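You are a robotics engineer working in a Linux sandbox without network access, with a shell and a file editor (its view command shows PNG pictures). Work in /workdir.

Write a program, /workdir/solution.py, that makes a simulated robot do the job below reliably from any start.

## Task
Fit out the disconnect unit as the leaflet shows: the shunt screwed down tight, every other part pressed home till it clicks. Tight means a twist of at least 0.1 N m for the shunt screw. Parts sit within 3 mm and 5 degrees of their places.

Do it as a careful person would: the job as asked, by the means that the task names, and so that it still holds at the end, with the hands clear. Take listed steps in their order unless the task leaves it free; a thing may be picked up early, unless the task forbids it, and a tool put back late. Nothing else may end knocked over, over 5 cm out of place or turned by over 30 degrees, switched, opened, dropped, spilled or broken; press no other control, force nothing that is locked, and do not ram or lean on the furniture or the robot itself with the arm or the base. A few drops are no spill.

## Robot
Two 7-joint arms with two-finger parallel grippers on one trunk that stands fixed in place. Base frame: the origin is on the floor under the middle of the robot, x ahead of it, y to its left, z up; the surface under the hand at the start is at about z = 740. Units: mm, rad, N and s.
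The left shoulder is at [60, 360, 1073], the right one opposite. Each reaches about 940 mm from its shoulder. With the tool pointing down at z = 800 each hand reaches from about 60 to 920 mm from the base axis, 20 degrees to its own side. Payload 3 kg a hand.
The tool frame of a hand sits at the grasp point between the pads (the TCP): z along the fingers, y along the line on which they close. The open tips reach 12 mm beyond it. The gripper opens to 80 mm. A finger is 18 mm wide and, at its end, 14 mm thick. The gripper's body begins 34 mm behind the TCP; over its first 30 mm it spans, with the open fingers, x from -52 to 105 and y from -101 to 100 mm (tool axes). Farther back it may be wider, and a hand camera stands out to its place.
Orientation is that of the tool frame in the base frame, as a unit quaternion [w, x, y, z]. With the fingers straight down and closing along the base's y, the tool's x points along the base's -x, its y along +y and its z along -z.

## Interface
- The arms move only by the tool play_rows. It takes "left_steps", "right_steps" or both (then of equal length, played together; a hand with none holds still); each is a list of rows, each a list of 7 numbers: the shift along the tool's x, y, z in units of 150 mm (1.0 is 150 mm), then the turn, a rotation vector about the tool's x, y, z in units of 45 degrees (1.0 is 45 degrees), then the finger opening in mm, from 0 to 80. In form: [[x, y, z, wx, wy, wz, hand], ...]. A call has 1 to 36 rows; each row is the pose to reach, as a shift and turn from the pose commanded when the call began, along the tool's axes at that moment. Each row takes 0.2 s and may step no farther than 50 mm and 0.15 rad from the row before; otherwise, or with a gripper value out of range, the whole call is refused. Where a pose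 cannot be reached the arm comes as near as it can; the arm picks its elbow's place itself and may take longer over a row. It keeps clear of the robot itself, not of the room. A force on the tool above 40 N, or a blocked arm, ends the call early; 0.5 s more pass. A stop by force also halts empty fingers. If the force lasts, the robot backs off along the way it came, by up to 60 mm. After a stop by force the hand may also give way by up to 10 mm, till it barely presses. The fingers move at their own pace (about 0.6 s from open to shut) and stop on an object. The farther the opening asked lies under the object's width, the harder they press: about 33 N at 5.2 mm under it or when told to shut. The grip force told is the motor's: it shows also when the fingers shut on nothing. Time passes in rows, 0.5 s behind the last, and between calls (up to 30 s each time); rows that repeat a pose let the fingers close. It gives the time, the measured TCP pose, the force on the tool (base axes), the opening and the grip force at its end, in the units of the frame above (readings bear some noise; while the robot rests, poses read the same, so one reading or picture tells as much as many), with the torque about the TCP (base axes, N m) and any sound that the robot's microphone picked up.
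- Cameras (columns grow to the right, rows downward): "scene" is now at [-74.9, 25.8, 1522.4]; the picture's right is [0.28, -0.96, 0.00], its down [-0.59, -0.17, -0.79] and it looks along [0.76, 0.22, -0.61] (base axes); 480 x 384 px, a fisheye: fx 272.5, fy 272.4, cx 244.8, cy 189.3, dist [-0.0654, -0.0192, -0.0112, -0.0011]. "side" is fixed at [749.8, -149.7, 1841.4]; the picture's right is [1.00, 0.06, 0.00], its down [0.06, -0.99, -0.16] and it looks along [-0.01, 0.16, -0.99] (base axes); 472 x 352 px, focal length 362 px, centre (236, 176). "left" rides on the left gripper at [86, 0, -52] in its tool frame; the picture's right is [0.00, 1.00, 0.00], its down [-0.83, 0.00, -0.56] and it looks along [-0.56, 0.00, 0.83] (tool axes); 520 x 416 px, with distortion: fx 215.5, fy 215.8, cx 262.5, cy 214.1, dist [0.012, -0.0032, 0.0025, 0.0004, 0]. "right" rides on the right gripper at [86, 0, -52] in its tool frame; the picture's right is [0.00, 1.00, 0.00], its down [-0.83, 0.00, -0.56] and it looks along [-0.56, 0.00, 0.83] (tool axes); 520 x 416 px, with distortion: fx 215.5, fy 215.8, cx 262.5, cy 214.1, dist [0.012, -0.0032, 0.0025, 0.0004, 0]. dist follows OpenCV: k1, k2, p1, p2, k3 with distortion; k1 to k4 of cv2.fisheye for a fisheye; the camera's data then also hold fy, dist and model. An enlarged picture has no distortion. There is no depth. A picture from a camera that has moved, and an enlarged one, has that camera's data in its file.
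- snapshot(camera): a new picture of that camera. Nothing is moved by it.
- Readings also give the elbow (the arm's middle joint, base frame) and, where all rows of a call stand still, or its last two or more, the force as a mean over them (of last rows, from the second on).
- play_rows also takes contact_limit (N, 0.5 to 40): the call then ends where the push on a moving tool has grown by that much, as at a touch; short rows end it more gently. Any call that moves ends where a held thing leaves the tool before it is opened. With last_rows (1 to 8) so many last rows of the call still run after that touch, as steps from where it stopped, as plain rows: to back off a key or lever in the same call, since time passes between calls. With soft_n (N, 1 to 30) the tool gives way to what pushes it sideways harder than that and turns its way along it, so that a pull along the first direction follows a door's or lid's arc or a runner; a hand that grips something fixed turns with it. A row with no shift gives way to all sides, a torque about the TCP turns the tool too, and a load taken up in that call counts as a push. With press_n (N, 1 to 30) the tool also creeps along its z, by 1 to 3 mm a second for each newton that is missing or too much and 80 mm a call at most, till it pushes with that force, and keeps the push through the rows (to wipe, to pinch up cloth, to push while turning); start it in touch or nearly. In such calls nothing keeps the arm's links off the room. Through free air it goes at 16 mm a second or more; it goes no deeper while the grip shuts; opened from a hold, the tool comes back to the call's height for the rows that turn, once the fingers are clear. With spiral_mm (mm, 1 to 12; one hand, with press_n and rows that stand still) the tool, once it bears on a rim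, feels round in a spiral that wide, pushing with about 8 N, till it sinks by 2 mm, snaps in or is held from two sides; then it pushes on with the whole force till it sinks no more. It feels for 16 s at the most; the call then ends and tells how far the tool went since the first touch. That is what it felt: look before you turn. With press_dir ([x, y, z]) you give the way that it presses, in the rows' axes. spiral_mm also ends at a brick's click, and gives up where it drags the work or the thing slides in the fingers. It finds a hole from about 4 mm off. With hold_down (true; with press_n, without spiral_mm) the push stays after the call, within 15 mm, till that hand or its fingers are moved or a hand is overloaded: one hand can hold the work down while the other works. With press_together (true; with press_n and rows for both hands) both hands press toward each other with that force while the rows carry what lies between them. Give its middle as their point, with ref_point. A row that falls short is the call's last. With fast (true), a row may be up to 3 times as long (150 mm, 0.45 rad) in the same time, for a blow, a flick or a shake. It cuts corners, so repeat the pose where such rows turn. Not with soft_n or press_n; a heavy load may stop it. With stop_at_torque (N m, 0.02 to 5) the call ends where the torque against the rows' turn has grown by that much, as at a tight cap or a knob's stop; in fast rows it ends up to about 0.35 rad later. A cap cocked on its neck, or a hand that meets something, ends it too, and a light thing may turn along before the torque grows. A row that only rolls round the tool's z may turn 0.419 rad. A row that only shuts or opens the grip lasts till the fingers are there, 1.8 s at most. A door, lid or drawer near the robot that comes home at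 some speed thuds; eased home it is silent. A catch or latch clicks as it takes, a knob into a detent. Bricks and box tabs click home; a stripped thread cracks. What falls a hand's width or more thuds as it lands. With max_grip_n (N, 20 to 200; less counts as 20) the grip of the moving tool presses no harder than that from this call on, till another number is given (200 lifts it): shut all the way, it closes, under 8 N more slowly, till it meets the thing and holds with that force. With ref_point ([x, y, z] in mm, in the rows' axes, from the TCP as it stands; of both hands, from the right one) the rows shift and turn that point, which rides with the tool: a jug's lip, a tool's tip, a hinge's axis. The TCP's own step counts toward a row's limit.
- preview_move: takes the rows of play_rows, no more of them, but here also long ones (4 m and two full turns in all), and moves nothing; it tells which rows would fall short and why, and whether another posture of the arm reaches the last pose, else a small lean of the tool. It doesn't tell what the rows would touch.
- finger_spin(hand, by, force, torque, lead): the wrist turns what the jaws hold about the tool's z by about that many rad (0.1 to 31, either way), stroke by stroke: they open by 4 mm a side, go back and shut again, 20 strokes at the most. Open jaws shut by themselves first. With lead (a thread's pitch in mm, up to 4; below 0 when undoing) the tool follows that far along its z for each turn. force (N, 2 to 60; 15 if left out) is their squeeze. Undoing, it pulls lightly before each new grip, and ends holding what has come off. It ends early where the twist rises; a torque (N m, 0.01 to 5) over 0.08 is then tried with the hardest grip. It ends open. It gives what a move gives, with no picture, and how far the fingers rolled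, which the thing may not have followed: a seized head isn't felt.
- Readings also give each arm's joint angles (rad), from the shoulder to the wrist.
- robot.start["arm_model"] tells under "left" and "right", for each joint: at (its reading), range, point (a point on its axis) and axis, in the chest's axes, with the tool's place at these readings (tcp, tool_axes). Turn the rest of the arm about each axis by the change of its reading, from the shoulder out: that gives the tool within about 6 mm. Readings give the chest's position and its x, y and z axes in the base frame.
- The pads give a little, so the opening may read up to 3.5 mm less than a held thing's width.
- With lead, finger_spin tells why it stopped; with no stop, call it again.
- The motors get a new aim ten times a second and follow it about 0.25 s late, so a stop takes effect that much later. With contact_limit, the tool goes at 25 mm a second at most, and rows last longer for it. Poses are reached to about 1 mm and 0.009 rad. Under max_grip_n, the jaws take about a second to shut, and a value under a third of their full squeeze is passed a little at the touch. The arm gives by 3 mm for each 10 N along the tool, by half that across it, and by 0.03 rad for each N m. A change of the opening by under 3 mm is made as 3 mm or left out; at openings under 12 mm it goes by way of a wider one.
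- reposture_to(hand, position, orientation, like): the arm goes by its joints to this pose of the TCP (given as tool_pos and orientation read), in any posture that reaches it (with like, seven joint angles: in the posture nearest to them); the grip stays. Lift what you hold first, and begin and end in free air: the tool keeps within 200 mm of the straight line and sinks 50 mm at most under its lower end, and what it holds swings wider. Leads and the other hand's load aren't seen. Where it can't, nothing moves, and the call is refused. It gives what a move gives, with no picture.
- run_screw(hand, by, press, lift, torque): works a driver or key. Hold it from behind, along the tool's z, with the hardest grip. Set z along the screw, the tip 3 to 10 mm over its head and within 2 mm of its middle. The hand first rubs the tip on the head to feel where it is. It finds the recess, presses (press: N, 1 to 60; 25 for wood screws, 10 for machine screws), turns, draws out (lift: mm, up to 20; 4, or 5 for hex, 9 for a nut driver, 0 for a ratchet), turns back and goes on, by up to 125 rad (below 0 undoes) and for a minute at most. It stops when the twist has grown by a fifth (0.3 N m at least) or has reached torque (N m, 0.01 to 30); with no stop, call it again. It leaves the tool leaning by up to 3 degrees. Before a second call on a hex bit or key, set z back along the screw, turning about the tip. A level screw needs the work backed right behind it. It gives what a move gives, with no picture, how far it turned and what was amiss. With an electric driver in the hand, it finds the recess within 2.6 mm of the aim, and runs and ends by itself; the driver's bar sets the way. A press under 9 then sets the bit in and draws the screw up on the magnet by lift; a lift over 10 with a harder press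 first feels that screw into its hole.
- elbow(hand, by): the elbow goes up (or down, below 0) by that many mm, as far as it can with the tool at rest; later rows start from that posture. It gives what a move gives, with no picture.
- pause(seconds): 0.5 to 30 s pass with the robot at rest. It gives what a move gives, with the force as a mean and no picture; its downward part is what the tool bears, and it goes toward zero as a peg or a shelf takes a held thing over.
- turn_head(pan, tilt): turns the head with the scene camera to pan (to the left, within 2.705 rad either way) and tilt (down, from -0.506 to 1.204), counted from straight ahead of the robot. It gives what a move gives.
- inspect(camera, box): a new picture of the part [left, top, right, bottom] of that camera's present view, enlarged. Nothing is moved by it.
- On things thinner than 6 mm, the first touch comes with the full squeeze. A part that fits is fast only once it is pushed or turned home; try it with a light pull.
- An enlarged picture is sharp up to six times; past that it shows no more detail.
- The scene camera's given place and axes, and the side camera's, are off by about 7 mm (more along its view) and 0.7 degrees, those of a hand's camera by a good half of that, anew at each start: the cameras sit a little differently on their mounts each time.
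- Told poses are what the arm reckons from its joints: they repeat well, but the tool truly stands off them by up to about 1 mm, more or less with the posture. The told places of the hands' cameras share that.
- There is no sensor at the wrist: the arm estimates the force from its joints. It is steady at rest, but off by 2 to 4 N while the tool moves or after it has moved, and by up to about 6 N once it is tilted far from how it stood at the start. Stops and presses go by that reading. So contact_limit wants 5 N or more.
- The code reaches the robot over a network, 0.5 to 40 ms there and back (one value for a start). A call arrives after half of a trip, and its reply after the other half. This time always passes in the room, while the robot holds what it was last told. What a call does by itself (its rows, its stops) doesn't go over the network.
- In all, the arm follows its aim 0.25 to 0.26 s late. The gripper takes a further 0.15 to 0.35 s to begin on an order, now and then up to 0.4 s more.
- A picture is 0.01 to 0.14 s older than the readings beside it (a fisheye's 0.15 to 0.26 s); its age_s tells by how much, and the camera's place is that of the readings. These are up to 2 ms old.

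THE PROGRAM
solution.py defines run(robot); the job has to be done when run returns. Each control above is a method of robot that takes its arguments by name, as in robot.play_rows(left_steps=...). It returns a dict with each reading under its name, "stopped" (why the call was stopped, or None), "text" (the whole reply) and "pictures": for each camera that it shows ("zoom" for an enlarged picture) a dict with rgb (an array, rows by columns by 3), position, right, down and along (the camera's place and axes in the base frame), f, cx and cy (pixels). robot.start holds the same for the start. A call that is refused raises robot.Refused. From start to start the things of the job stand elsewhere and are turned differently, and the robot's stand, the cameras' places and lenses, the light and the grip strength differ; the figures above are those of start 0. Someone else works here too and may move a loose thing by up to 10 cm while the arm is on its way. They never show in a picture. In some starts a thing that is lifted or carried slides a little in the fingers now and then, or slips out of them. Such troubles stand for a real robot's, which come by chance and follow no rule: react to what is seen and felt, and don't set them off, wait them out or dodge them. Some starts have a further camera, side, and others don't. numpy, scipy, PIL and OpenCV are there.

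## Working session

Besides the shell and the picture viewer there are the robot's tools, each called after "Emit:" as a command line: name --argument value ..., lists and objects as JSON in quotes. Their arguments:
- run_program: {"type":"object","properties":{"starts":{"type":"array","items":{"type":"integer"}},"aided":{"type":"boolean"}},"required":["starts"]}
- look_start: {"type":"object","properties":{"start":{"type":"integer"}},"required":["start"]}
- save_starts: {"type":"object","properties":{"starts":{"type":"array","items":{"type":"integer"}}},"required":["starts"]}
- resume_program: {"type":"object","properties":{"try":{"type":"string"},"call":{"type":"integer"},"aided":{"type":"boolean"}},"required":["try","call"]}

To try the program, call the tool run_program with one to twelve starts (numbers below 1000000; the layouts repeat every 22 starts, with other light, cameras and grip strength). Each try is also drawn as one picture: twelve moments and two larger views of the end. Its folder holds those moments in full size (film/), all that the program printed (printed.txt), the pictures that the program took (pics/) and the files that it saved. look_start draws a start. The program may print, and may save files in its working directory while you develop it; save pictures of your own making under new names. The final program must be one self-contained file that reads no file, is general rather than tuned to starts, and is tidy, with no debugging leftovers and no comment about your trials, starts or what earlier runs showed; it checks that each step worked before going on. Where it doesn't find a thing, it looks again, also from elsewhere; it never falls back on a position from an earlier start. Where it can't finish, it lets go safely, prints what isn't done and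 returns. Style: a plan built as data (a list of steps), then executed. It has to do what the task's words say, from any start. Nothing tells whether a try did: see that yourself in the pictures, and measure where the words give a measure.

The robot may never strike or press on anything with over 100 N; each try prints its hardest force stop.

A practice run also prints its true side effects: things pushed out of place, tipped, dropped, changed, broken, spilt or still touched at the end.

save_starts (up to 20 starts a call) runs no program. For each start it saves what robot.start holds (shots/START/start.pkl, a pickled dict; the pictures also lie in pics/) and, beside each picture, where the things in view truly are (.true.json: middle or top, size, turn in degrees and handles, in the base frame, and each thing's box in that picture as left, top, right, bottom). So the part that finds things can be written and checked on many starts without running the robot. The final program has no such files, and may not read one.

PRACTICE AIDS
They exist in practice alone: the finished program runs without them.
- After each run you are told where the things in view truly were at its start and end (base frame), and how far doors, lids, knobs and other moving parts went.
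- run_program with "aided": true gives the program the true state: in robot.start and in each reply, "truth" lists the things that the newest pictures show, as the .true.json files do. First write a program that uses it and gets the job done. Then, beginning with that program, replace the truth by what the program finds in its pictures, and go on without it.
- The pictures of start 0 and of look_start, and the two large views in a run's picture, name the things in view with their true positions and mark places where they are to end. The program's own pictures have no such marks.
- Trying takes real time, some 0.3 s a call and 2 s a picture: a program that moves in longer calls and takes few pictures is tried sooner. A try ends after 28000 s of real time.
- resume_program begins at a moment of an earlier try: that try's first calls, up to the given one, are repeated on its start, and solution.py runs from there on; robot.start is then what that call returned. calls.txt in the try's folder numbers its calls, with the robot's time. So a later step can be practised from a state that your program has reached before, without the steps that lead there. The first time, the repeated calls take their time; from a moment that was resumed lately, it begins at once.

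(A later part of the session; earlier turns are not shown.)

```bash
cd /workdir && cat src/3b_grasps.py src/4_bench.py
```

```text
# ---------------------------------------------------------------- grasps

TAKE_GAP, LEAVE_GAP = 9.0, 4.0      # how much wider than a thing the jaws are when they come and go
# A way to hold a thing: its pose in the tool frame, its width between the jaws, and how awkward it is.
Grasp = namedtuple("Grasp", "hold width cost")


def hold_at(grip, flip, tilt, higher=0.0, back=0.0):
    return inv(shift(*grip.point) @ shift(z=higher) @ pointing(grip.yaw + flip, tilt) @ shift(z=-PAD_DEPTH - back))


def flips(kind):
    return (0, 180) if kind.symmetry > 180 else (0,)


def by_cost(grasps):
    return sorted((grasp for grasp in grasps if grasp.cost < np.inf), key=lambda grasp: grasp.cost)


@functools.cache
def grasps_of(name):
    """The ways to hold a thing from above, the easiest first."""
    kind = kind_of(name)
    return by_cost(Grasp(hold_at(grip, flip, tilt, higher), grip.width, min(2 * rank, 5) + abs(tilt) / 9 + higher / 2)
                   for rank, grip in enumerate(kind.grips) for flip in flips(kind)
                   for tilt in range(-75, 76, 3) for higher in (0, 2, 4))


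@functools.cache
def pinches_of(name):
    """The ways to hold a thing from the side or from below, the easiest first."""
    kind, boxes = kind_of(name), boxes_of(kind_of(name).solids)

    def rated(grip, flip, tilt, back):
        hold = hold_at(grip, flip, tilt, back=back)
        fingers, body = (box_gap(carry(inv(hold), points), boxes) for points in hand_points(grip.width + TAKE_GAP))
        pad = [(x, grip.width / 2 - 1.5, z) for x in (-5, 0, 5) for z in (0, 3, 6)]
        cost = abs(abs(tilt) - 90) / 20 + back / 2 + max(0, 16 - body) / 4
        return Grasp(hold, grip.width, cost if fingers > 1 and body > 6 and box_gap(carry(inv(hold), pad), boxes) < 0 else np.inf)

    ways = itertools.product(kind.pinches, flips(kind), range(-180, 180, 10), (0, 2, 4, 5, 6, 7, 8, 10, 13, 16))
    return by_cost(itertools.starmap(rated, ways))


def skin(solids):
    """Points all over the solids."""
    points, spacing = [], norm(np.ptp(corners_of(solids), axis=0)) / 26
    for solid in solids:
        if np.ptp(solid.corners, axis=0).all():
            boxed, faces = surface_points(boxes_of([solid]), spacing), ConvexHull(solid.corners).equations
            points += [solid.corners, boxed[(boxed @ faces[:, :3].T + faces[:, 3]).max(1) < 0.2]]
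    return np.vstack(points)


def rough_pinches(name, pose):
    """The ways to pinch a thing from above as it lies, across whatever part of its body comes between the pads."""
    skins = [carry(pose, skin(solids)) for solids in (kind_of(name).solids, kind_of(name).body())]
    for yaw, tilt, aside in itertools.product(range(0, 360, 15), (0, 15, -15, 35), (0, 5, -5, 10, -10, 18, -18)):
        axes = shift(*skins[1].mean(0)) @ pointing(yaw, tilt) @ shift(x=aside)
        whole, body = (points[abs(points[:, 0]) < FINGER_END[0]] for points in (carry(inv(axes), each) for each in skins))
        for depth in (5, 7, 9.5, 12, 16) if len(whole) and len(body) else ():
            tips = max(whole[:, 2].min(), body[:, 2].min()) + depth
            reached, gripped = whole[whole[:, 2] < tips], body[body[:, 2] < tips - 2]
            low, high = reached[:, 1].min(), reached[:, 1].max()
            one, other = gripped[gripped[:, 1] < low + 0.6, ::2], gripped[gripped[:, 1] > high - 0.6, ::2]
            if 4 < high - low < 68 and len(one) and len(other):
                skew = norm(np.max([one.min(0) - other.max(0), other.min(0) - one.max(0), (0, 0)], axis=0)) / (high - low)
                tool = axes @ shift(0, (low + high) / 2, tips - FINGER_END[2])
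                if skew < 0.45:
                    yield Grasp(inv(tool) @ pose, high - low, abs(aside) / 5 + abs(tilt) / 20 + 20 / depth + 10 * skew)


def choose(name, grasps, *surcharges):
    """The cheapest of the grasps once the surcharges are added, or None. The first surcharge also picks the thing's likeness."""
    best, least, turns = None, np.inf, kind_of(name).likenesses()
    for grasp in itertools.takewhile(lambda grasp: grasp.cost < least, grasps):
        twins = [grasp._replace(hold=grasp.hold @ inv(alike)) for alike in turns]
        more, twin = min(((surcharges[0](twin), twin) for twin in twins), key=lambda pair: pair[0])
        cost = grasp.cost + more
        for surcharge in surcharges[1:]:
            cost += surcharge(twin) if cost < least else 0
        if cost < least:
            best, least = twin._replace(cost=cost), cost
    return best


def cost_of(grasp):
    return grasp.cost if grasp else np.inf


def crowding(first, second):
    """How tight it is for two hands to hold a thing by these grasps, and for each to come and go; infinite if they can't."""
    cost = 0.0
    for back, (fixed, moving) in itertools.product((0, 20, 50), ((first, second), (second, first))):
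        into, boxes = fixed.hold @ inv(moving.hold) @ shift(z=-back), hand_boxes(fixed.width)
        for points, least in zip(hand_points(moving.width + TAKE_GAP), (2.5, 6)):
            gap = box_gap(carry(into, points), boxes)
            if gap < least:
                return np.inf
            cost = max(cost, least + 3 - gap)
    return cost
# ---------------------------------------------------------------- the bench

# Where a hand's camera looks for things: the point (y counts to the hand's own side), its distance, yaw and tilt.
LOOKOUTS = [((700, 230), 370, 180, 38), ((920, 380), 470, 180, 60), ((800, 60), 340, 180, 34), ((760, 400), 350, 150, 34),
            ((720, 200), 400, 0, 0), ((600, 100), 340, 90, 20), ((600, 400), 340, 90, 20)]
ON_BENCH = [4, 4, 0.6, 0.2, 0.2, 4]     # how far a thing that stands upright may be from where it is thought to be
TUMBLED = [8, 8, 6, 12, 12, 12]         # the same for one that has fallen
HOVER = 45.0                            # how high over a thing the hand stops to look at it


def on_bench(places):
    return (abs(np.subtract(places, (780, 0))) < (225, 640)).all(1)


class Bench:
    """What is known about the things on the bench, and the arms' ways among them."""

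    def __init__(self, robot):
        self.robot = robot
        self.arms = {side: Arm(robot, side) for side in ("left", "right")}
        self.poses = {}     # the things that stand somewhere
        self.stands = {}    # the trays that they were laid out on, as (pose, boxes)
        self.handled = {}   # the things that have been picked up, and where each was last known to be
        self.fallen = set()     # those that have been found lying somewhere
        self.missed = Counter()     # how often each thing has been looked for in vain
        self.balked = []    # the poses of a hand at which a grip did not come off

    def columns(self, but=None):
        top = np.array([[[400, -900, 0], [1200, 900, BENCH_TOP]]])
        return ([(np.eye(4), top), *self.stands.values()]
                + [(pose, boxes_of(kind_of(name).solids)) for name, pose in self.poses.items() if name != but])

    def note(self, name, pose):
        self.poses[name], kind = pose, kind_of(name)
        if kind.stand and abs(pose[2, 3] - BENCH_TOP - kind.rest) < 2.5 and pose[2, 2] > 0.99:
            self.stands[name] = pose, boxes_of(kind.stand)

    def forget(self, name):
        """Forgets where a thing is, and what may have been moved with it. Returns the things to look for."""
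        kind, lost = kind_of(name), [name]
        if name in self.stands and name not in self.handled:
            mates = [other for other in self.stands if kind_of(other).side == kind.side]
            self.stands = {other: stand for other, stand in self.stands.items() if other not in mates}
            lost = [other for other in mates if other not in self.handled]
        self.poses = {other: pose for other, pose in self.poses.items() if other not in (*lost, kind.base)}
        return [kind.base] + [name] * (name in self.handled) if kind.base else lost

    def holder(self, name):
        return next((arm for arm in self.arms.values() if arm.held == name), None)

    def other(self, arm):
        return self.arms["left" if arm.side == "right" else "right"]

    def by_side(self, side):
        """The arms, the one of that side first."""
        return self.arms[side], self.other(self.arms[side])

    def by_nearness(self, pose):
        return self.by_side("left" if pose[1, 3] > 0 else "right")

    def sight(self, picture, name):
        """A thing in a picture, with all that may hide it."""
        arm, screens = picture.arm, [(picture.tool, hand_boxes(picture.opening)[:-1])]
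        screens += [(self.other(arm).pose, hand_boxes(self.other(arm).opening))]
        screens += [(raised(pose, -1), boxes) for pose, boxes in self.stands.values()]
        others = {**self.poses, **({arm.held: picture.tool @ arm.hold} if arm.held else {})}
        for other, pose in others.items():
            kind = kind_of(other)
            if other != name and (name != "unit" or distance(pose, self.poses.get(name, pose)) < 250):
                screens.append((raised(pose, -1), boxes_of([solid for solid in kind.solids if solid.colour or not kind.clear])))
        return Sight(picture.hues() if kind_of(name).shiny else picture, kind_of(name).solids, screens)

    # ---- ways

    def gap(self, arm, pose, columns):
        """How far the hand and what it holds stay from the columns."""
        points = [surface_points(hand_boxes(arm.jaws), 16)]
        if arm.held:
            points.append(carry(arm.hold, surface_points(boxes_of(kind_of(arm.held).solids), 16)))
        return clearance(carry(pose, np.vstack(points)), columns)

    def route(self, arm, goal):
        """Stops on a way to the goal that leads over whatever stands between, clear of the other hand and within reach."""
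        start, other = arm.aim, self.other(arm)
        columns = self.columns() + [(other.pose, hand_boxes(other.jaws))]
        if other.held:
            columns.append((other.pose @ other.hold, boxes_of(kind_of(other.held).solids)))
        needed = min(20, self.gap(arm, start, columns) - 1, self.gap(arm, goal, columns) - 1)
        lowest_slack = min(0, arm.slack(start), arm.slack(goal)) - 6

        def drawn_in(pose, height, pull):
            inward = (arm.shoulder - pose[:3, 3])[:2]
            return shift(*inward * pull / norm(inward), max(0, BENCH_TOP + height - pose[2, 3])) @ pose

        ways = sorted(itertools.product((0, 140, 190, 240, 290, 340, 400, 460), (0, 40, 80, 140, 220)), key=sum)
        for height, pull in ways:
            stops = [start, drawn_in(start, height, 0), drawn_in(start, height, pull), drawn_in(goal, height, pull),
                     drawn_in(goal, height, 0), goal]
            for route in (stops, stops[:1] + stops[2:4] + stops[5:]):
                route = [b for a, b in zip(route, route[1:]) if not np.allclose(a, b)] + [goal]
                poses = arm.through(route, 20)
                if (all(arm.slack(pose) >= lowest_slack for pose in poses)
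                        and all(self.gap(arm, pose, columns) >= needed for pose in poses)):
                    return route
        raise Trouble(f"the {arm.side} arm finds no free way")

    def travel(self, arm, goal):
        if not np.allclose(arm.aim, goal) or abs(arm.jaws - arm.opening) > 12:
            for _ in range(2):
                if arm.wound():
                    self.park(arm)
                arm.move(*self.route(arm, goal))
                log("joints", arm.side, arm.joints)  # DEV
                if not arm.wound():
                    break

    def park(self, arm):
        """Takes the hand to its resting place, and the arm into its easy posture."""
        goal = shift(720, 470 * arm.sign, 1220 if arm.held == "driver" else 1070) @ pointing(-90 * arm.sign, 0)
        if distance(arm.pose, goal) > 5:
            arm.play(arm.through(self.route(arm, goal), 30))
        if distance(arm.pose, goal) > 5 or abs(arm.joints - EASY_POSTURE).max() > 1:
            if arm.reply["stopped"] or arm.pose[2, 3] < goal[2, 3] - 120:
                raise Trouble(f"the {arm.side} arm does not get away from the work")
            log("UNWIND", arm.side, arm.joints, six(arm.pose))  # DEV
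            arm.unwind(goal)
            log("unwound", arm.side, arm.joints, six(arm.pose))  # DEV

    def plain_view(self, arm):
        """The nearest pose, turned as now, at which the camera sees nothing but bench and trays behind the held thing."""
        things = [(pose, boxes_of(kind_of(name).solids)) for name, pose in self.poses.items()]
        around = carry(arm.hold, surface_points(boxes_of(kind_of(arm.held).solids) + [[-3], [3]], 12))
        for way in sorted(itertools.product(range(-160, 41, 40), range(-80, 81, 40), range(0, 121, 30)), key=norm):
            tool = shift(*way) @ arm.aim
            behind = any(np.isfinite(ray_entries((inv(pose) @ tool @ arm.mount)[:3, 3], carry(inv(pose) @ tool, around), boxes)).any()
                         for pose, boxes in things)
            if not behind and (not any(way) or tool[0, 3] > 640 and arm.slack(tool) > 0 and self.gap(arm, tool, self.columns()) > 15):
                return tool
        return arm.aim

    def use(self, side):
        """The arm of that side, with the other one out of its way."""
        self.park(self.other(self.arms[side]))
        return self.arms[side]

    # ---- finding

    def close_look(self, arm, name, pose, margin=8.0):
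        return arm.look(carry(pose, corners_of(solid for solid in kind_of(name).solids if solid.colour)), margin)

    def measure(self, arm, name, guess, radius=10.0):
        """The thing's pose from where the camera is now, or None if it isn't seen near the guess."""
        sight = self.sight(self.close_look(arm, name, guess, radius + 3), name)
        near = align(sight, guess, radius)
        eye, spot = sight.picture.camera[:3, 3], kind_of(name).spot
        near[:3, 3] = eye + (near[:3, 3] - eye) * (guess[2, 3] - eye[2]) / (near[2, 3] - eye[2])
        spread = [4, 4, 1, 2, 2, 4] if name in self.fallen else ON_BENCH
        starts = [start @ turn(z=angle) for start in (guess, near) for angle in range(0, 360, 90 if kind_of(name).keyed else 360)]
        fits = (fit_pose([sight], start, spread, about=shift(*carry(start, spot))) for start in starts)
        pose, share = max(fits, key=lambda fitted: fitted[1])
        log("measured", name, difference(guess, pose), round(share, 2), keep=(sight, pose))  # DEV
        return pose if share > 0.5 else None

    def look_again(self, arm, name):
        """Measures a thing anew from where the camera is, or else looks for it elsewhere. Returns whether it was there."""
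        seen = self.measure(arm, name, self.poses[name])
        if seen is None:
            self.find(arm, self.forget(name))
        else:
            self.note(name, seen)
        return seen is not None

    def spot(self, arm, picture, name):
        """Looks all over a picture for a thing that stands as it was laid out."""
        kind = kind_of(name)
        taken = [(pose, boxes_of(kind_of(other).solids)) for other, pose in self.poses.items()]

        def free(places, _):
            return on_bench(places) & (ground(places, taken) < BENCH_TOP + kind.rest + 3)

        best, least = None, 0.68
        for guess in search(picture, kind, [kind.laid_out()], free):
            screens = [(raised(guess, -1), boxes_of(kind.stand))] if kind.stand else []
            sight = self.sight(self.close_look(arm, name, guess, 14), name)._replace(screens=screens)
            back = inv(sight.picture.camera)
            for angle in range(0, kind.symmetry, 90):
                pose, share = fit_pose([sight], guess @ turn(z=angle), [5, 5, 2, 0.3, 0.3, 6], (4, 3, 2, 1.2, 0.8))
                share *= len(outline(sight, back @ pose).points) / max(len(outline(sight, back @ pose, margin=-999).points), 1)
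                log('spot', name, six(pose)[[0, 1, 2, 5]], round(share, 2))  # DEV
                if share > least and all(distance(pose, other) > 14 for other, _ in taken):
                    best, least = pose, share
            if least > 0.85:
                break
        if best is not None:
            self.note(name, shift(*best[:2, 3], BENCH_TOP + kind.rest) @ turn(z=heading(best) % kind.symmetry - kind.symmetry))

    def vantages(self, arm, point, away):
        """Poses from which the camera looks at a point, each from another side."""
        columns = self.columns()
        for yaw in (180, 60, 120, 0, 210):
            views = (arm.facing(point, far, -yaw * arm.sign, tilt) for far in (away, away + 60) for tilt in (20, 5, 35, 50, 65))
            views = (view for view in views if arm.slack(view) > 5 and self.gap(arm, view, columns) > 25)
            yield from itertools.islice((view for view in views if arm.reaches([view])), 1)

    def lying(self, picture, name, around=None, keep=8):
        """The likeliest poses of a thing that may lie anyhow on the bench or on other things, in all or around a point."""
        kind, columns = kind_of(name), self.columns()

        def borne(places, height):
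            near = on_bench(places) if around is None else norm(places - around[:2], axis=1) < 25
            return near & (kind.clear | (abs(ground(places, columns) - height + 3) < 9))

        lies = [kind.laid_out(), *itertools.product(BENCH_TOP + np.arange(0, 73, 18), kind.tumbles())]
        return search(picture, kind, lies, borne, keep)

    def fit_lying(self, name, sights, guesses, rough=True):
        """The pose near one of the guesses that suits the pictures best, and the share of the outlines that is seen so."""
        kind, columns = kind_of(name), self.columns()

        def merit(fitted):
            pose, share = fitted
            corners, body = carry(pose, corners_of(kind.solids)), carry(pose, corners_of(kind.body()))
            under = np.minimum(ground(corners[:, :2], columns), max(BENCH_TOP, body[:, 2].min()))
            in_its_slot = name in self.stands and distance(self.stands[name][0], pose) < 4
            buried = 0 if in_its_slot else (under - corners[:, 2]).max()
            return sum(support(sight, pose, share - 0.4 - 0.03 * max(0, buried - 3)) for sight in sights)

        reaches = ((16, 11, 8) * kind.bulky + (6, 4, 3, 2)) * rough + (1.5, 1.2, 0.8, 0.5)
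        return max((fit_pose(sights, guess, TUMBLED, reaches, about=shift(*carry(guess, kind.spot))) for guess in guesses), key=merit)

    def spot_fallen(self, arm, picture, name):
        """Looks all over a picture for a thing that has fallen, then at the likeliest places from close by and two sides."""
        kind, leads = kind_of(name), []
        for guess in self.lying(picture, name, keep=40):
            point = carry(guess, kind.spot)
            apart = (norm(point - carry(other, kind.spot)) > 25 + kind.radius() * (share > 0.75) for other, share in leads)
            if len(leads) < 6 and all(apart):
                sight = self.sight(arm.look(point, kind.radius() + 15), name)
                leads.append(self.fit_lying(name, [sight], [guess] + self.lying(sight.picture, name, point)))
                log("lead", name, six(leads[-1][0]), round(leads[-1][1], 2), keep=(sight, leads[-1][0]))  # DEV
        for guess, share in sorted(leads, key=lambda lead: -lead[1])[:3]:
            if share > 0.55:
                sights, guesses, point = [], [guess], carry(guess, kind.spot)
                for view in itertools.islice(self.vantages(arm, point, 120 + kind.radius()), 2):
                    self.travel(arm, view)
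                    sights.append(self.sight(arm.look(point, kind.radius() + 20), name))
                    guesses += self.lying(sights[-1].picture, name, point)
                pose, _ = self.fit_lying(name, sights, guesses)
                pose, share = self.fit_lying(name, sights, [pose @ alike for alike in kind.near_likenesses()], rough=False)
                for sight in sights: log("fallen", name, six(pose), round(share, 2), keep=(sight, pose))  # DEV
                if share > 0.67:
                    self.fallen.add(name)
                    return self.note(name, kind.levelled(pose))

    def find(self, arm, names):
        """Looks for the things from one lookout after another; for one that has been handled, first where it last was."""
        arm.jaws = arm.jaws if arm.held else 80.0
        views = [(view, self.handled[name][:3, 3]) for name in names if name in self.handled
                 for view in itertools.islice(self.vantages(arm, [*self.handled[name][:2, 3], BENCH_TOP], 280), 2)]
        views += [(arm.facing((x, y * arm.sign, BENCH_TOP), away, -yaw * arm.sign, tilt), None) for (x, y), away, yaw, tilt in LOOKOUTS]
        for view, point in views:
            names = [name for name in names if name not in self.poses]
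            if names:
                self.travel(arm, view)
                picture = arm.look() if point is None else arm.look([*point[:2], BENCH_TOP], 160)
                for name in names:
                    (self.spot_fallen if name in self.handled else self.spot)(arm, picture, name)

    def locate(self, name):
        """Where the thing is; both hands look for it if that isn't known."""
        kind = kind_of(name)
        if name not in self.poses and kind.base:
            self.note(name, raised(self.locate(kind.base), kind.rest))
        for arm in self.by_nearness(self.handled[name]) if name in self.handled else self.by_side(kind.side):
            if name not in self.poses and self.missed[name] < 2:
                self.find(self.use(arm.side), [name])
        if name not in self.poses:
            self.missed[name] += 1
            raise Trouble(f"the {name} is not to be found")
        return self.poses[name]

    def calibrate(self, arm):
        """Works out how the camera sits on the hand: its turn from three views of the unit, its place from the fingers."""
        unit, sights, seen = self.poses["unit"], [], []
        for yaw, tilt, opening in ((180, 30, 30), (90, -15, 55), (0, -12, 76)):
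            arm.jaws, columns = float(opening), self.columns()
            views = (arm.facing(carry(unit, (0, 0, 45)), away, -yaw * arm.sign, tilt) for away in range(170, 400, 30))
            self.travel(arm, next(pose for pose in views if self.gap(arm, pose, columns) > 25))
            sights.append(self.sight(arm.look(), "unit"))
            pose, _ = fit_pose(sights[-1:], align(sights[-1], unit, 24), [15, 15, 15, 1, 1, 2], (5, 4, 3, 2, 1.2, 0.7))
            seen.append(inv(sights[-1].picture.camera) @ pose)
        pictures = [sight.picture for sight in sights]

        def unit_views(numbers):
            return [inv(picture.tool @ arm.told_mount @ offset(numbers)) @ unit @ offset(numbers[6:]) for picture in pictures]

        spread, corners = np.array([4, 4, 6, 0.6, 0.6, 0.6, 8, 8, 1, 0.1, 0.1, 3]), [[-80, -30, 47], [-80, 30, 47], [80, 0, 60]]
        start = least_squares(lambda numbers: np.r_[numbers / spread, np.ravel(
            [carry(a, corners) - carry(b, corners) for a, b in zip(unit_views(numbers), seen)])], np.zeros(12)).x
        numbers, share = fit(sights, unit_views, spread, (2, 1.2, 0.7, 0.5), start)
        mount = arm.told_mount @ offset(numbers)
        fingers = [Sight(picture, finger_solids(picture.opening), []) for picture in pictures]
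        finer, finger_share = fit(fingers, lambda six: [inv(mount @ offset(six))] * 3, [1, 1, 1, 0.02, 0.02, 0.05], (2, 1.2, 0.8, 0.5))
        if share < 0.6 or finger_share < 0.4:
            raise Trouble(f"the {arm.side} camera does not show the unit and the fingers where they should be")
        arm.mount, self.poses["unit"] = mount @ offset(finer), unit @ offset(numbers[6:])
        log("calibrated", arm.side, numbers, share, finer, finger_share)  # DEV

    # ---- grasps

    def awkwardness(self, arm, tool, opening, columns):
        """How badly a pose of the hand suits the arm's reach and the room among the columns; infinite if not at all."""
        slack = min(arm.slack(tool), arm.slack(raised(tool, HOVER)))
        if slack < -8:
            return np.inf
        fingers, body = (clearance(carry(tool, points), columns) for points in hand_points(opening))
        balks = sum(norm(difference(tool, other)) < 20 for other in self.balked)
        if fingers < -0.5 or body < 3 or balks > 1:
            return np.inf
        return (max(0, 12 - slack) / 8 + max(0, -slack) + 3 * max(0, 2 - fingers) + max(0, 14 - body) / 2
                + 20 * abs(tool[2, 1]) + abs(arm.yaw(tool) + 120 * arm.sign) / 900 + 4 * balks)

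    def taking(self, arm, name, pose, gap=TAKE_GAP):
        """A surcharge on grasps: how awkward it is for the arm to hold the thing so at this pose."""
        boxes = boxes_of(kind_of(name).solids)
        columns = self.columns(but=name) + [(raised(pose, -under), boxes) for under in ((0,) if upright(pose) else (0, 8, 16, 28))]
        return lambda grasp: self.awkwardness(arm, pose @ inv(grasp.hold), grasp.width + gap, columns)

    def leaving(self, arm, name, place):
        """A surcharge on grasps: how awkward it is for the arm to leave the thing at this place, turned as suits it best."""
        there = self.taking(arm, name, place, LEAVE_GAP)
        return lambda grasp: cost_of(choose(name, [grasp._replace(cost=0)], there))

    def suited(self, arm, name, places, grasps):
        """Those of the grasps by which the arm can leave the thing at one of the places, the best first."""
        ways = [self.leaving(arm, name, place) for place in places]
        return by_cost(grasp._replace(cost=grasp.cost + min(way(grasp) + rank for rank, way in enumerate(ways))) for grasp in grasps)

    def free_places(self, arm, name):
        """Places on this arm's side of the bench that are clear of all else; first those with room for a hand all round."""
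        kind, columns = kind_of(name), self.columns(but=name)[1:]
        points, hand = surface_points(boxes_of(kind.solids), 15), surface_points([[(-95, -95, 35), (95, 95, 35)]], 15)
        spots = [shift(x, y * arm.sign, BENCH_TOP) for y in (280, 360, 440, 200, 500, 560) for x in (740, 680, 800, 630)]
        spots.sort(key=lambda spot: clearance(carry(spot, hand), columns) < 5)
        places = (raised(spot, kind.foot) @ turn(z=yaw) for spot in spots for yaw in (90, 0, 45, 135))
        return (place for place in places if clearance(carry(place, points), columns) > 25)
```

```bash
cd /workdir && cat src/5a_steps.py
```

```text
# ---------------------------------------------------------------- picking and placing

# Where a seat is felt for, along the pads and across them.
HOPS = [(0, 0), (1.3, 0), (-1.3, 0), (0, 1.1), (0, -1.1), (2.6, 0), (-2.6, 0)]


def squared(kind, hold):
    """A hold, with the thing turned flat to the pads and midway between them."""
    side = hold[:3, :2] @ hold[1, :2] if kind.symmetry == 1 else hold[:3, abs(hold[1, :2]).argmax()]
    side = side * np.sign(side[1]) / norm(side)
    flat = turn(*np.degrees(np.cross(side, (0, 1, 0))) / np.sinc(np.arccos(min(side[1], 1)) / np.pi)) @ hold
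    return shift(y=-flat[1, 3]) @ flat


def slid_by(before, after):
    """The shift and turn, about the middle of the pads, that lead from one hold to another."""
    return difference(shift(z=PAD_DEPTH), after @ inv(before) @ shift(z=PAD_DEPTH))


def fit_in_jaws(sight, kind, hold):
    """How a thing sits between the jaws in a picture, and the share of it that is seen so; it last sat as hold says."""
    tool = sight.picture.tool
    pads = tool @ shift(z=PAD_DEPTH)
    settled, slid, free = ([slip, 0.5, slip, kind.wobble, pitch, 0.4] for slip, pitch in ((0.4, 3), (2, 4), (6, 15)))
    fits = [fit_pose([sight], tool @ hold, settled, (1.2, 0.7, 0.5), about=pads),
            fit_pose([sight], tool @ hold, slid, about=pads)]

    def merit(fitted):
        moved = slid_by(hold, inv(tool) @ fitted[0])
        doubt = 0.04 * np.tanh(norm(moved[:3])) + norm(moved[:3]) / 100 + norm(moved[3:]) / 200
        ways = [way for way in np.cross(pads[:3, 1], fitted[0][:3, :3].T) if norm(way) > 0.6]
        return (fitted[1] + share_across(sight, fitted[0], ways)) / 2 - doubt

    if max(map(merit, fits)) < 0.88:
        starts = [tool @ hold]
        if norm(slid_by(hold, squared(kind, hold))) > 3:
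            starts.append(tool @ squared(kind, hold))
            fits += [fit_pose([sight], pads @ turn(z=twist) @ inv(pads) @ starts[0], [3, 1, 3, 6, 8, 6], about=pads)
                     for twist in range(-24, 25, 6)]
        fits += [fit_pose([sight], guess, slid, (2, 1.2, 0.7, 0.5), about=pads)
                 for start in starts for guess in slides(sight, start, pads)]
    pose, share = best = max(fits, key=merit)
    finer = fit_pose([sight], pose, free, (1, 0.7, 0.5, 0.4, 0.3, 0.3), about=pads)
    if finer[1] > share - 0.02 and (best is not fits[0] or distance(finer[0], pose) > 1.6):
        pose, share = finer
    return inv(tool) @ pose, share


def look_in_hand(bench, arm, stay=False):
    """Sees how the held thing sits between the jaws now; in doubt, once more with nothing but bench behind it."""
    name, kind = arm.held, kind_of(arm.held)
    for plain in (False,) if stay or kind.bulky else (True,) if kind.shiny else (False, True):
        if plain:
            bench.travel(arm, bench.plain_view(arm))
        arm.check_hold()
        sight = bench.sight(bench.close_look(arm, name, arm.pose @ arm.hold, 12), name)
        hold, share = fit_in_jaws(sight, kind, arm.hold)
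        moved = slid_by(arm.hold, hold)
        log("in hand", name, moved, round(share, 2), keep=(sight, arm.pose @ hold))  # DEV
        if share > 0.7 and norm(moved[:3]) < 1.5 and norm(moved[3:]) < 4:
            break
    if share < 0.5:
        raise Trouble(f"the {name} is not seen between the jaws")
    arm.hold = hold


def plan_grasp(bench, name, wanted, places):
    """An arm and a grasp that take the thing to the first of the places that it can, or else to the other hand."""
    pose, kind = bench.locate(name), kind_of(name)
    arms = bench.by_side(kind.side)
    plans = [(arm, grasps_of, [bench.leaving(arm, name, place)]) for place in places for arm in arms]
    if name in bench.fallen:
        plans += [(arm, pinches_of, [passing(name, wanted(bench.other(arm)))]) for arm in arms]
    if upright(pose):
        plans += [(arm, grasps_of, []) for arm in arms]
    for arm, ways, sequel in plans:
        if grasp := choose(name, ways(name), bench.taking(arm, name, pose), *sequel):
            return arm, grasp
    return None, None


def touches(name, pose):
    """Poses of the shut fingers at which their lowest edge lies on top of the thing."""
    boxes = boxes_of(kind_of(name).solids)
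    for part in (0, 0.8, -0.8):
        under = carry(pose, (part * boxes[:, 1, 0].max(), 0, kind_of(name).spot[2]))
        eye = under + (0, 0, 300)
        top = eye - (0, 0, 300 * ray_entries(carry(inv(pose), eye), carry(inv(pose), [under]), boxes).min())
        for yaw, tilt, lean in itertools.product(range(0, 360, 15), range(-60, 61, 6), (0, 12, -12, 24, -24)):
            attitude = pointing(yaw, tilt) @ turn(x=lean)
            yield shift(*top) @ attitude @ shift(*FINGER_END * np.sign(attitude[2, :3].round(3)))


def drag(bench, name):
    """The shut fingers press on a thing that lies on the bare bench and slide it to where a grip fits."""
    kind, pose = kind_of(name), bench.poses[name]
    arm, others, boxes = bench.use(bench.by_nearness(pose)[0].side), bench.columns(but=name), boxes_of(kind.solids)

    def awkwardness(tool, way=(0, 0)):
        return bench.awkwardness(arm, shift(*way, 1) @ tool, 0, others + [(shift(*way) @ pose, boxes)])

    def ease(way):
        ways = grasps_of(name) if upright(pose) else pinches_of(name)
        return cost_of(choose(name, ways, bench.taking(arm, name, shift(*way) @ pose))) + norm(way) / 40

    bare = carry(pose, corners_of(kind.solids))[:, 2].min() < BENCH_TOP + 4
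    tools = sorted((tool for tool in touches(name, pose) if bare and awkwardness(tool) < np.inf), key=awkwardness)
    ways = [carry(turn(z=angle), (length, 0, 0))[:2] for length in (30, 50, 90, 130) for angle in range(0, 360, 20)]
    ways = [way for way in ways if tools and on_bench([pose[:2, 3] + way - (60, 0), pose[:2, 3] + way]).all() and all(
        clearance(carry(shift(*way * part) @ pose, surface_points(boxes, 8)), others[1:]) > 8 * part for part in np.arange(1, 6) / 5)]
    for _, way in sorted((ease(way), tuple(way)) for way in ways):
        for tool in tools:
            if all(awkwardness(tool, np.multiply(way, part)) < np.inf for part in np.arange(1, 6) / 5):
                arm.jaws = 0.0
                bench.travel(arm, raised(tool, HOVER))
                if bench.look_again(arm, name) and distance(pose, bench.poses[name]) < 8:
                    arm.move(raised(bench.poses[name] @ inv(pose) @ tool, 20))
                    arm.feel_to(raised(arm.aim, -23), 6)
                    log("drag", six(tool), way, awkwardness(tool))  # DEV
                    arm.press(8, way=way)
                    arm.press(2)
                    arm.move(raised(arm.aim, HOVER))
                    bench.forget(name)
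                return
    bench.forget(name)
    raise Trouble(f"no hand can get at the {name}")


def lift(bench, arm, name, grasp):
    """Takes the thing by this grasp and lifts it, unless it has moved, is hemmed in or is caught. Returns whether it did."""
    bench.use(arm.side)
    pose, arm.jaws = bench.poses[name], min(grasp.width + TAKE_GAP, 80.0)
    bench.travel(arm, raised(pose @ inv(grasp.hold), HOVER))
    if not bench.look_again(arm, name):
        bench.balked.append(pose @ inv(grasp.hold))
        return False
    seen = bench.poses[name]
    log("seen", name, difference(pose, seen), "tool", six(seen @ inv(grasp.hold)), grasp.width)  # DEV
    if distance(pose, seen) > 6 or norm(difference(pose, seen)[3:]) > 5:
        return False
    tool = seen @ inv(grasp.hold)
    arm.move(raised(tool, 25))
    bench.balked.append(tool)
    if not arm.feel_to(tool, 10):
        if distance(arm.pose, tool) > 2:
            arm.move(raised(arm.aim, HOVER))
            return False
        arm.play([raised(arm.aim, 1)])
    bench.handled[name] = bench.poses.pop(name)
    arm.held, arm.hold = name, inv(arm.pose) @ bench.handled[name]
    arm.set_jaws(0)
    if not arm.feel_to(raised(tool, kind_of(name).sunk + 3), 12 if name in bench.fallen else 30, 5):
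        let_go(bench, arm, arm.pose @ arm.hold)
        bench.forget(name)
        return False
    arm.move(raised(arm.aim, 30))
    arm.check_hold()
    bench.balked.pop()
    return True


def bring_out(bench, name):
    """Where no proper grip fits, the thing is pinched anyhow and set down in the open, or else dragged there."""
    pose = bench.poses[name]
    pinches = list(rough_pinches(name, pose)) if name in bench.fallen else []
    for arm in bench.by_nearness(pose):
        there = bench.taking(arm, name, pose)
        for grasp in by_cost(grasp._replace(cost=grasp.cost + there(grasp)) for grasp in pinches)[:1]:
            log("rough", name, arm.side, six(pose @ inv(grasp.hold)), round(grasp.width, 1), round(grasp.cost, 1))  # DEV
            if lift(bench, arm, name, grasp):
                set_down(bench, arm)
                bench.forget(name)
            return
    drag(bench, name)


def pick(bench, name, wanted, places=()):
    """Takes the thing in a way that suits one of the places, or that leads on to a wanted grasp. Returns the arm."""
    for _ in range(6):
        arm, grasp = plan_grasp(bench, name, wanted, places)
        if not grasp:
            bring_out(bench, name)
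        elif lift(bench, arm, name, grasp):
            return arm
    raise Trouble(f"the {name} could not be picked up")


def measure_unit(bench, arm):
    """The unit's pose as this arm reckons it in its present posture."""
    sight, spread = bench.sight(arm.look(), "unit"), [1.5, 1.5, 0.7, 0.05, 0.05, 0.3]
    for reaches in ((2, 1.2, 0.7, 0.5), (4, 3, 2, 1.2, 0.7, 0.5)):
        pose, share = fit_pose([sight], bench.poses["unit"], spread, reaches)
        if share > 0.58:
            break
    log("unit", difference(bench.poses["unit"], pose), round(share, 2), keep=(sight, pose))  # DEV
    if share < 0.45:
        raise Trouble("the unit is not seen where it was")
    return pose


def place_for(bench, arm, places):
    """The first of the places to which the arm can bring what it holds, turned as suits it best; None if there is none."""
    for place in places:
        if twin := choose(arm.held, [Grasp(arm.hold, arm.opening, 0)], bench.taking(arm, arm.held, place, LEAVE_GAP)):
            return place @ inv(twin.hold) @ arm.hold
    return None


def hover_over(bench, arm, place, height):
    """Carries the held thing to this height over a place, and sees again how it sits between the jaws."""
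    over = raised(place @ inv(arm.hold), height)
    bench.travel(arm, over)
    look_in_hand(bench, arm)
    bench.travel(arm, over)


def bring(bench, arm, seat):
    """Brings the held thing to just over a seat on the unit. Returns the seat as this arm reckons it."""
    clear = kind_of(arm.held).foot + kind_of(arm.held).skirt
    hover_over(bench, arm, seat, clear + 25)
    seat = measure_unit(bench, arm) @ inv(bench.poses["unit"]) @ seat
    arm.settle(raised(seat @ inv(arm.hold), clear + 4))
    return seat


def lower(arm, seat):
    """Lowers the held thing till it touches. Returns how high over the seat it is then."""
    arm.feel_to(raised(arm.aim, -height_over(arm, seat) - 3), 6, 2.5)
    arm.check_hold()
    log("lowered", (arm.pose @ arm.hold - seat)[:3, 3], arm.force)  # DEV
    return height_over(arm, seat)


def height_over(arm, seat):
    return (arm.pose @ arm.hold - seat)[2, 3]


def landings(arm, seat):
    """Lowers the held thing onto its seat, and then again and again a little aside. Yields its height each time."""
    for hop in HOPS:
        if any(hop):
            aside = carry(turn(z=heading(arm.aim)), (*hop, height_over(arm, seat) + 2.5))
            arm.settle(shift(*aside) @ seat @ inv(arm.hold))
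        yield lower(arm, seat)


def sink(arm, seat, depth):
    """Lowers the held thing into a loose seat of this depth. Where it lands on the rim, it hops round till it goes in."""
    for height in landings(arm, seat):
        while height > 1.5 and lower(arm, seat) < height - 2:
            height = height_over(arm, seat)
        if height_over(arm, seat) < min(depth / 2, 4):
            return
    raise Trouble(f"the {arm.held} does not sink into its place")


def let_go(bench, arm, pose):
    name, arm.held, clear = arm.held, None, raised(arm.aim, HOVER)
    arm.set_jaws(arm.opening + LEAVE_GAP + 1)
    bench.note(name, pose)
    bench.handled[name] = pose
    arm.play(arm.between(arm.aim, raised(clear, 20 - HOVER), 10))
    arm.move(clear)


def set_down(bench, arm):
    """Sets the held thing down by feel on a free part of the bench, upright if the hand can be turned so."""
    name, places = arm.held, list(bench.free_places(arm, arm.held))
    place = place_for(bench, arm, places)
    if place is None:
        place = shift(*places[0][:3, 3] + (0, 0, 30)) @ pointing(-120 * arm.sign, 0) @ arm.hold
    bench.travel(arm, raised(place @ inv(arm.hold), 30))
    arm.feel_to(raised(arm.aim, -90), 6)
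    let_go(bench, arm, place)
    if not upright(place) or not kind_of(name).steady:
        bench.forget(name)


def put_aside(bench, arm, rests=()):
    """Sets the held thing down at one of these rests, or on its stand, or on the bench. Returns whether it can."""
    name, kind = arm.held, kind_of(arm.held)
    if (place := place_for(bench, arm, rests)) is not None:
        place = bring(bench, arm, place)
        lower(arm, place)
        let_go(bench, arm, place)
    elif name in bench.stands and (place := place_for(bench, arm, bench.stands[name][:1])) is not None:
        hover_over(bench, arm, place, kind.sunk + 20)
        arm.settle(raised(place @ inv(arm.hold), kind.sunk + 2))
        sink(arm, place, 4)
        let_go(bench, arm, place)
    elif kind.steady and place_for(bench, arm, bench.free_places(arm, name)) is not None:
        set_down(bench, arm)
    return not arm.held


def fetch(bench, name, seat):
    """Gets the thing to just over its seat on the unit. Returns the arm and the seat as it reckons it."""
    places = [bench.poses["unit"] @ place for place in (seat, *kind_of(name).rests)]
    wanted = functools.cache(lambda arm: bench.suited(arm, name, places, grasps_of(name)[::3]))
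    for _ in range(5):
        arm = bench.holder(name) or pick(bench, name, wanted, places)
        look_in_hand(bench, arm)
        place = place_for(bench, arm, places[:1])
        if place is not None:
            return arm, bring(bench, arm, place)
        if not put_aside(bench, arm, places[1:]) and not pass_on(bench, arm, wanted):
            set_down(bench, arm)
    raise Trouble(f"no way to hold the {name} suits its place")


def lay_in(bench, name, seat, depth):
    """Lowers a thing into a seat of this depth, where it lies loose."""
    arm, place = fetch(bench, name, seat)
    sink(arm, place, depth)
    let_go(bench, arm, bench.poses["unit"] @ seat)


def press_home(bench, name, seat):
    """Presses a thing into its seat till it clicks; hard only once it is off the rim."""
    arm, place = fetch(bench, name, seat)
    arm.clicked, barely = False, max(1.0, float(arm.force[2]) + 2)
    for _ in landings(arm, place):
        arm.press(12, 3)
        log("pressed", name, 12, {}, (arm.pose @ arm.hold - place)[:3, 3], arm.force, arm.clicked)  # DEV
        if height_over(arm, place) < max(9, kind_of(name).foot - 1.5):
            break
        arm.press(barely, 2)
    else:
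        raise Trouble(f"the {name} does not enter its seat")
    for force, options in ((24, {}), (30, {}), (30, {"spiral_mm": 2.5})):
        if not arm.clicked:
            arm.press(force, 3, **options)
            log("pressed", name, force, options, (arm.pose @ arm.hold - place)[:3, 3], arm.force, arm.clicked)  # DEV
    arm.press(barely, 2)
    if not arm.clicked or height_over(arm, place) > 3.5:
        raise Trouble(f"the {name} has not clicked home")
    let_go(bench, arm, bench.poses["unit"] @ seat)
    if not arm.clicked:
        raise Trouble(f"the {name} has popped out again")
```

```bash
cd /workdir && cat src/5b_passing.py src/6_driver.py src/7_plan.py
```

```text
# ---------------------------------------------------------------- from hand to hand

MEETING = np.array([660, -30, BENCH_TOP + 140])     # the lowest point at which the hands meet
STAND_OFF = 110.0                                   # how far back along its fingers a hand waits for the other


def strain(arm, tool):
    """How awkward a pose of the hand in free air is for the arm: best with the fingers ahead, down and toward the other side."""
    fingers, steep = tool[:3, 2], abs(tool[2, 1])
    if fingers[2] > 0.6 or steep > 0.8 or arm.slack(tool) < 10:
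        return np.inf
    return norm(fingers - (0.4, -0.7 * arm.sign, -0.6)) ** 2 + steep + (wrap(heading(tool) + 70 * arm.sign) / 120) ** 4


def meetings(name, arms, holds):
    """Pairs of a cost and a pose of a thing at which both arms can hold it so, the best first. A big thing is best upright."""
    tools, step, toll = [inv(hold) for hold in holds], *((20, 1) if kind_of(name).bulky else (30, 0.3))
    leans = [(0, turn())] + [(abs(steps) * toll, turn(*tool[:3, 1] * step * steps))
                             for tool in tools for steps in range(-4, 5) if steps]
    rated = []
    for (cost, lean), yaw in itertools.product(leans, range(0, 360, 15)):
        pose = shift(*MEETING) @ turn(z=yaw) @ lean @ shift(*-(tools[0] + tools[1])[:3, 3] / 2)
        rated.append((cost + sum(strain(arm, pose @ tool) for arm, tool in zip(arms, tools)), pose))
    return sorted((pair for pair in rated if pair[0] < np.inf), key=lambda pair: pair[0])


def passing(name, wanted):
    """A surcharge on grasps: how tight it is for the other hand to take over by one of the wanted ones."""
    return lambda held: cost_of(choose(name, wanted[:30], lambda grasp: 2 * crowding(held, grasp)))


def hand_over(bench, giver, taker, grasp):
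    """The taker, which stands by, grips what the giver holds; the giver lets go and draws back."""
    name, guess = giver.held, giver.pose @ giver.hold
    taker.move(guess @ inv(grasp.hold) @ shift(z=-45))
    sight = bench.sight(bench.close_look(taker, name, guess), name)
    about = shift(*(giver.pose - sight.picture.camera)[:3, 3]) @ sight.picture.camera
    seen, share = fit_pose([sight], guess, [2, 2, 0.5, 1.5, 1.5, 1.5], (4, 3, 2, 1.2, 0.7, 0.5), about=about)
    log("meeting", taker.side, name, difference(guess, seen), round(share, 2), keep=(sight, seen))  # DEV
    if share < 0.5:
        raise Trouble(f"the {name} is not seen in the {giver.side} hand")
    tool = seen @ inv(grasp.hold)
    taker.move(tool @ shift(z=-35), step=12)
    if not taker.feel_to(tool, 10) and distance(taker.pose, tool) > 2:
        raise Trouble(f"something is in the {taker.side} hand's way to the {name}")
    taker.set_jaws(0)
    if taker.opening < SHUT:
        raise Trouble(f"the {taker.side} hand has missed the {name}")
    taker.held, taker.hold, giver.held = name, squared(kind_of(name), inv(taker.pose) @ seen), None
    giver.set_jaws(giver.opening + TAKE_GAP)
    giver.play(giver.between(giver.aim, giver.aim @ shift(z=-STAND_OFF), 12))


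def pass_on(bench, giver, wanted):
    """Passes the held thing to the other hand, into a wanted grasp or on the way to one. Returns whether it can."""
    name, taker = giver.held, bench.other(bench.use(giver.side))
    beside = functools.partial(crowding, Grasp(giver.hold, giver.opening + 2, 0))

    def places(grasp):
        return meetings(name, (giver, taker), (giver.hold, grasp.hold))

    def strained(grasp):
        return min((cost for cost, _ in places(grasp)), default=np.inf)

    def room(pose):
        ways = itertools.product(((giver, giver.hold), (taker, grasp.hold)), (0, STAND_OFF))
        return min(bench.gap(arm, pose @ inv(hold) @ shift(z=-back), bench.columns()) for (arm, hold), back in ways)

    grasp = (choose(name, wanted(taker), beside, strained)
             or choose(name, pinches_of(name), beside, passing(name, wanted(giver)), strained))
    log("pass", name, giver.side, six(inv(giver.hold)), grasp and (six(inv(grasp.hold)), grasp.width, grasp.cost))  # DEV
    for _, lowest in places(grasp)[:12] if grasp else ():
        taker.jaws = min(grasp.width + TAKE_GAP, 80.0)
        pose = next(pose for pose in (raised(lowest, 20 * step) for step in itertools.count()) if room(pose) > 35)
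        if giver.reaches(bench.route(giver, pose @ inv(giver.hold))):
            bench.travel(giver, pose @ inv(giver.hold))
            look_in_hand(bench, giver, stay=True)
            tool = giver.pose @ giver.hold @ inv(grasp.hold)
            if taker.reaches(bench.route(taker, tool @ shift(z=-STAND_OFF)) + [tool]):
                bench.travel(taker, tool @ shift(z=-STAND_OFF))
                hand_over(bench, giver, taker, grasp)
                bench.park(giver)
                return True
    return False

# ---------------------------------------------------------------- the driver

FROM_BEHIND = [Grasp(hold_at(Grip(90, 42, (0, 0, 198)), flip, 0), 42, 0) for flip in (0, 180)]


def take_driver(bench, grasps, suits):
    """Gets the driver into the right hand, passing it to and fro into one of the grasps till the hold suits. Returns the arm."""
    right = bench.arms["right"]

    def wanted(arm):
        return grasps() if arm is right else []

    for _ in range(5):
        arm = bench.holder("driver") or pick(bench, "driver", wanted)
        look_in_hand(bench, arm)
        if arm is right and suits(arm):
            return bench.use("right")
        if not pass_on(bench, arm, wanted):
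            break
    raise Trouble("the driver is not held as it has to be")


def tighten(bench, name, seat):
    """Runs a screw down till the driver's clutch clicks."""
    arm = take_driver(bench, lambda: FROM_BEHIND, lambda arm: arm.hold[2, 2] < -0.999)

    def tip_at(place, height, ahead=0):
        return shift(*carry(place, (0, 0, height)) + (ahead, 0, 0)) @ turn(z=180 - heading(inv(arm.hold))) @ inv(arm.hold)

    for ahead in (0, 2, -2):
        bench.travel(arm, tip_at(bench.poses["unit"] @ seat, 28))
        look_in_hand(bench, arm)
        place = measure_unit(bench, arm) @ seat
        arm.settle(tip_at(place, 9, ahead))
        arm.read(bench.robot.run_screw(hand=arm.side, by=80, press=12, lift=4, torque=1))
        arm.aim, outcome, sunk = arm.pose, arm.reply["stopped"], -height_over(arm, place)
        log("screwed", outcome, (arm.pose @ arm.hold - place)[:3, 3])  # DEV
        arm.move(raised(arm.aim, 30), step=10)
        if "twist" in str(outcome) and sunk > 1:
            return bench.note(name, bench.poses["unit"] @ raised(seat, -5))
    raise Trouble(f"the {name} is not down tight ({outcome})")


def return_driver(bench):
    """Stands the driver in its block again."""
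    kind = KINDS["driver"]

    def homes():
        return [raised(bench.locate("block"), kind.rest) @ turn(z=angle) for angle in (0, 12, -12, 24, -24)]

    @functools.cache
    def grasps():
        return bench.suited(bench.arms["right"], "driver", homes(), [grasp for grasp in grasps_of("driver") if grasp.width < 50])

    arm = take_driver(bench, grasps, lambda arm: place_for(bench, arm, homes()) is not None)
    for nearer in (110, 0):
        place = place_for(bench, arm, homes())
        if place is None:
            raise Trouble("the block is out of reach")
        bench.travel(arm, shift(x=-nearer, z=kind.sunk + 25) @ place @ inv(arm.hold))
        look_in_hand(bench, arm)
        if nearer and not bench.look_again(arm, "block"):
            raise Trouble("the block is not where it was")
    arm.settle(raised(place @ inv(arm.hold), kind.sunk + 3))
    sink(arm, place, kind.sunk)
    let_go(bench, arm, place)
# ---------------------------------------------------------------- the job

def survey(bench, side, names):
    """Finds the things on one side of the bench, and calibrates that hand's camera."""
    bench.find(bench.use(side), names)
    bench.locate("driver")
    bench.locate("unit")
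    bench.calibrate(bench.use(side))


ROUNDS = 3
Step = namedtuple("Step", "task action arguments")
SCREW_SEATS = shift(31, -37, 59), shift(-21, -37, 59)     # like all seats, in the unit's frame
PLAN = [
    Step("look over the right side", survey,
         ("right", ["unit", "block", "shunt", "cartridge fuse", "service plug", "screw 1", "screw 2"])),
    Step("look over the left side", survey,
         ("left", ["cover", "resistor", "white relay", "orange relay", "blue fuse", "red fuse"])),
    Step("lay the shunt in its nest", lay_in, ("shunt", shift(5, -37, 47.8), 3.6)),
    Step("stand the first screw in the shunt", lay_in, ("screw 1", SCREW_SEATS[0], 7)),
    Step("stand the second screw in the shunt", lay_in, ("screw 2", SCREW_SEATS[1], 7)),
    Step("tighten the first screw", tighten, ("screw 1", SCREW_SEATS[0])),
    Step("tighten the second screw", tighten, ("screw 2", SCREW_SEATS[1])),
    Step("put the driver back", return_driver, ()),
    Step("press the resistor home", press_home, ("resistor", shift(25, 37, 46.2))),
    Step("press the cartridge fuse home", press_home, ("cartridge fuse", shift(10, 0, 52.7))),
    Step("press the white relay home", press_home, ("white relay", shift(-42, 30, 49))),
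    Step("press the orange relay home", press_home, ("orange relay", shift(-88, 30, 49))),
    Step("press the blue fuse home", press_home, ("blue fuse", shift(-62, -28, 48))),
    Step("press the red fuse home", press_home, ("red fuse", shift(-92, -28, 48))),
    Step("press the cover home", press_home, ("cover", shift(0, 0, 30))),
    Step("press the service plug home", press_home, ("service plug", shift(84, 0, 82))),
]


def back_off(bench):
    """After trouble: notes what has left the jaws, and takes the hands back from each other and from what they touch."""
    for arm in bench.arms.values():
        arm.aim = arm.pose
        arm.play([arm.aim] * 3)
        if arm.held and arm.opening < SHUT:
            bench.handled[arm.held], arm.held = arm.pose @ arm.hold, None
        if not arm.held and distance(arm.pose, bench.other(arm).pose) < STAND_OFF:
            arm.play(arm.between(arm.aim, arm.aim @ shift(z=-STAND_OFF), 12))
        elif bench.gap(arm, arm.pose, bench.columns()) < 20:
            arm.play(arm.between(arm.aim, raised(arm.aim, 35), 6))
    for arm in filter(Arm.wound, bench.arms.values()):
        bench.park(arm)


def empty_hands(bench):
    """Puts what is still held back where it belongs."""
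    if bench.holder("driver"):
        return_driver(bench)
    for arm in bench.arms.values():
        if arm.held and not put_aside(bench, bench.use(arm.side)):
            set_down(bench, arm)


def clear_hands(bench):
    """Sets down by feel whatever could not be put back, and takes both hands away from the work."""
    for arm in bench.arms.values():
        if arm.held:
            set_down(bench, bench.use(arm.side))
    for arm in bench.arms.values():
        bench.park(arm)


PUT_BACK = Step("put back what is held", empty_hands, ())
WITHDRAW = Step("take the hands away", clear_hands, ())


def attempt(bench, step):
    """Tries a step once. Returns whether it worked."""
    try:
        log("==", step.task)  # DEV
        step.action(bench, *step.arguments)
        return True
    except (Trouble, bench.robot.Refused) as trouble:
        print(f"{step.task}: {trouble}")
        on_trouble(bench)  # DEV
        with contextlib.suppress(Trouble, bench.robot.Refused):
            back_off(bench)
        return False


def carry_out(bench, step):
    """Tries a step in rounds of two attempts; each round ends with empty hands. Returns whether it worked."""
    for _ in range(ROUNDS):
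        if attempt(bench, step) or attempt(bench, step):
            return True
        attempt(bench, PUT_BACK)
    return False


def run(robot):
    robot = spy(robot, False)  # DEV
    bench = Bench(robot)
    for number, step in enumerate(PLAN):
        if not carry_out(bench, step):
            print("Not done:", "; ".join(step.task for step in PLAN[number:]))
            break
        save_state(bench, str(number))  # DEV
    else:
        print("The unit is fitted out.")
    if not carry_out(bench, WITHDRAW):
        print("Not done:", WITHDRAW.task)
```

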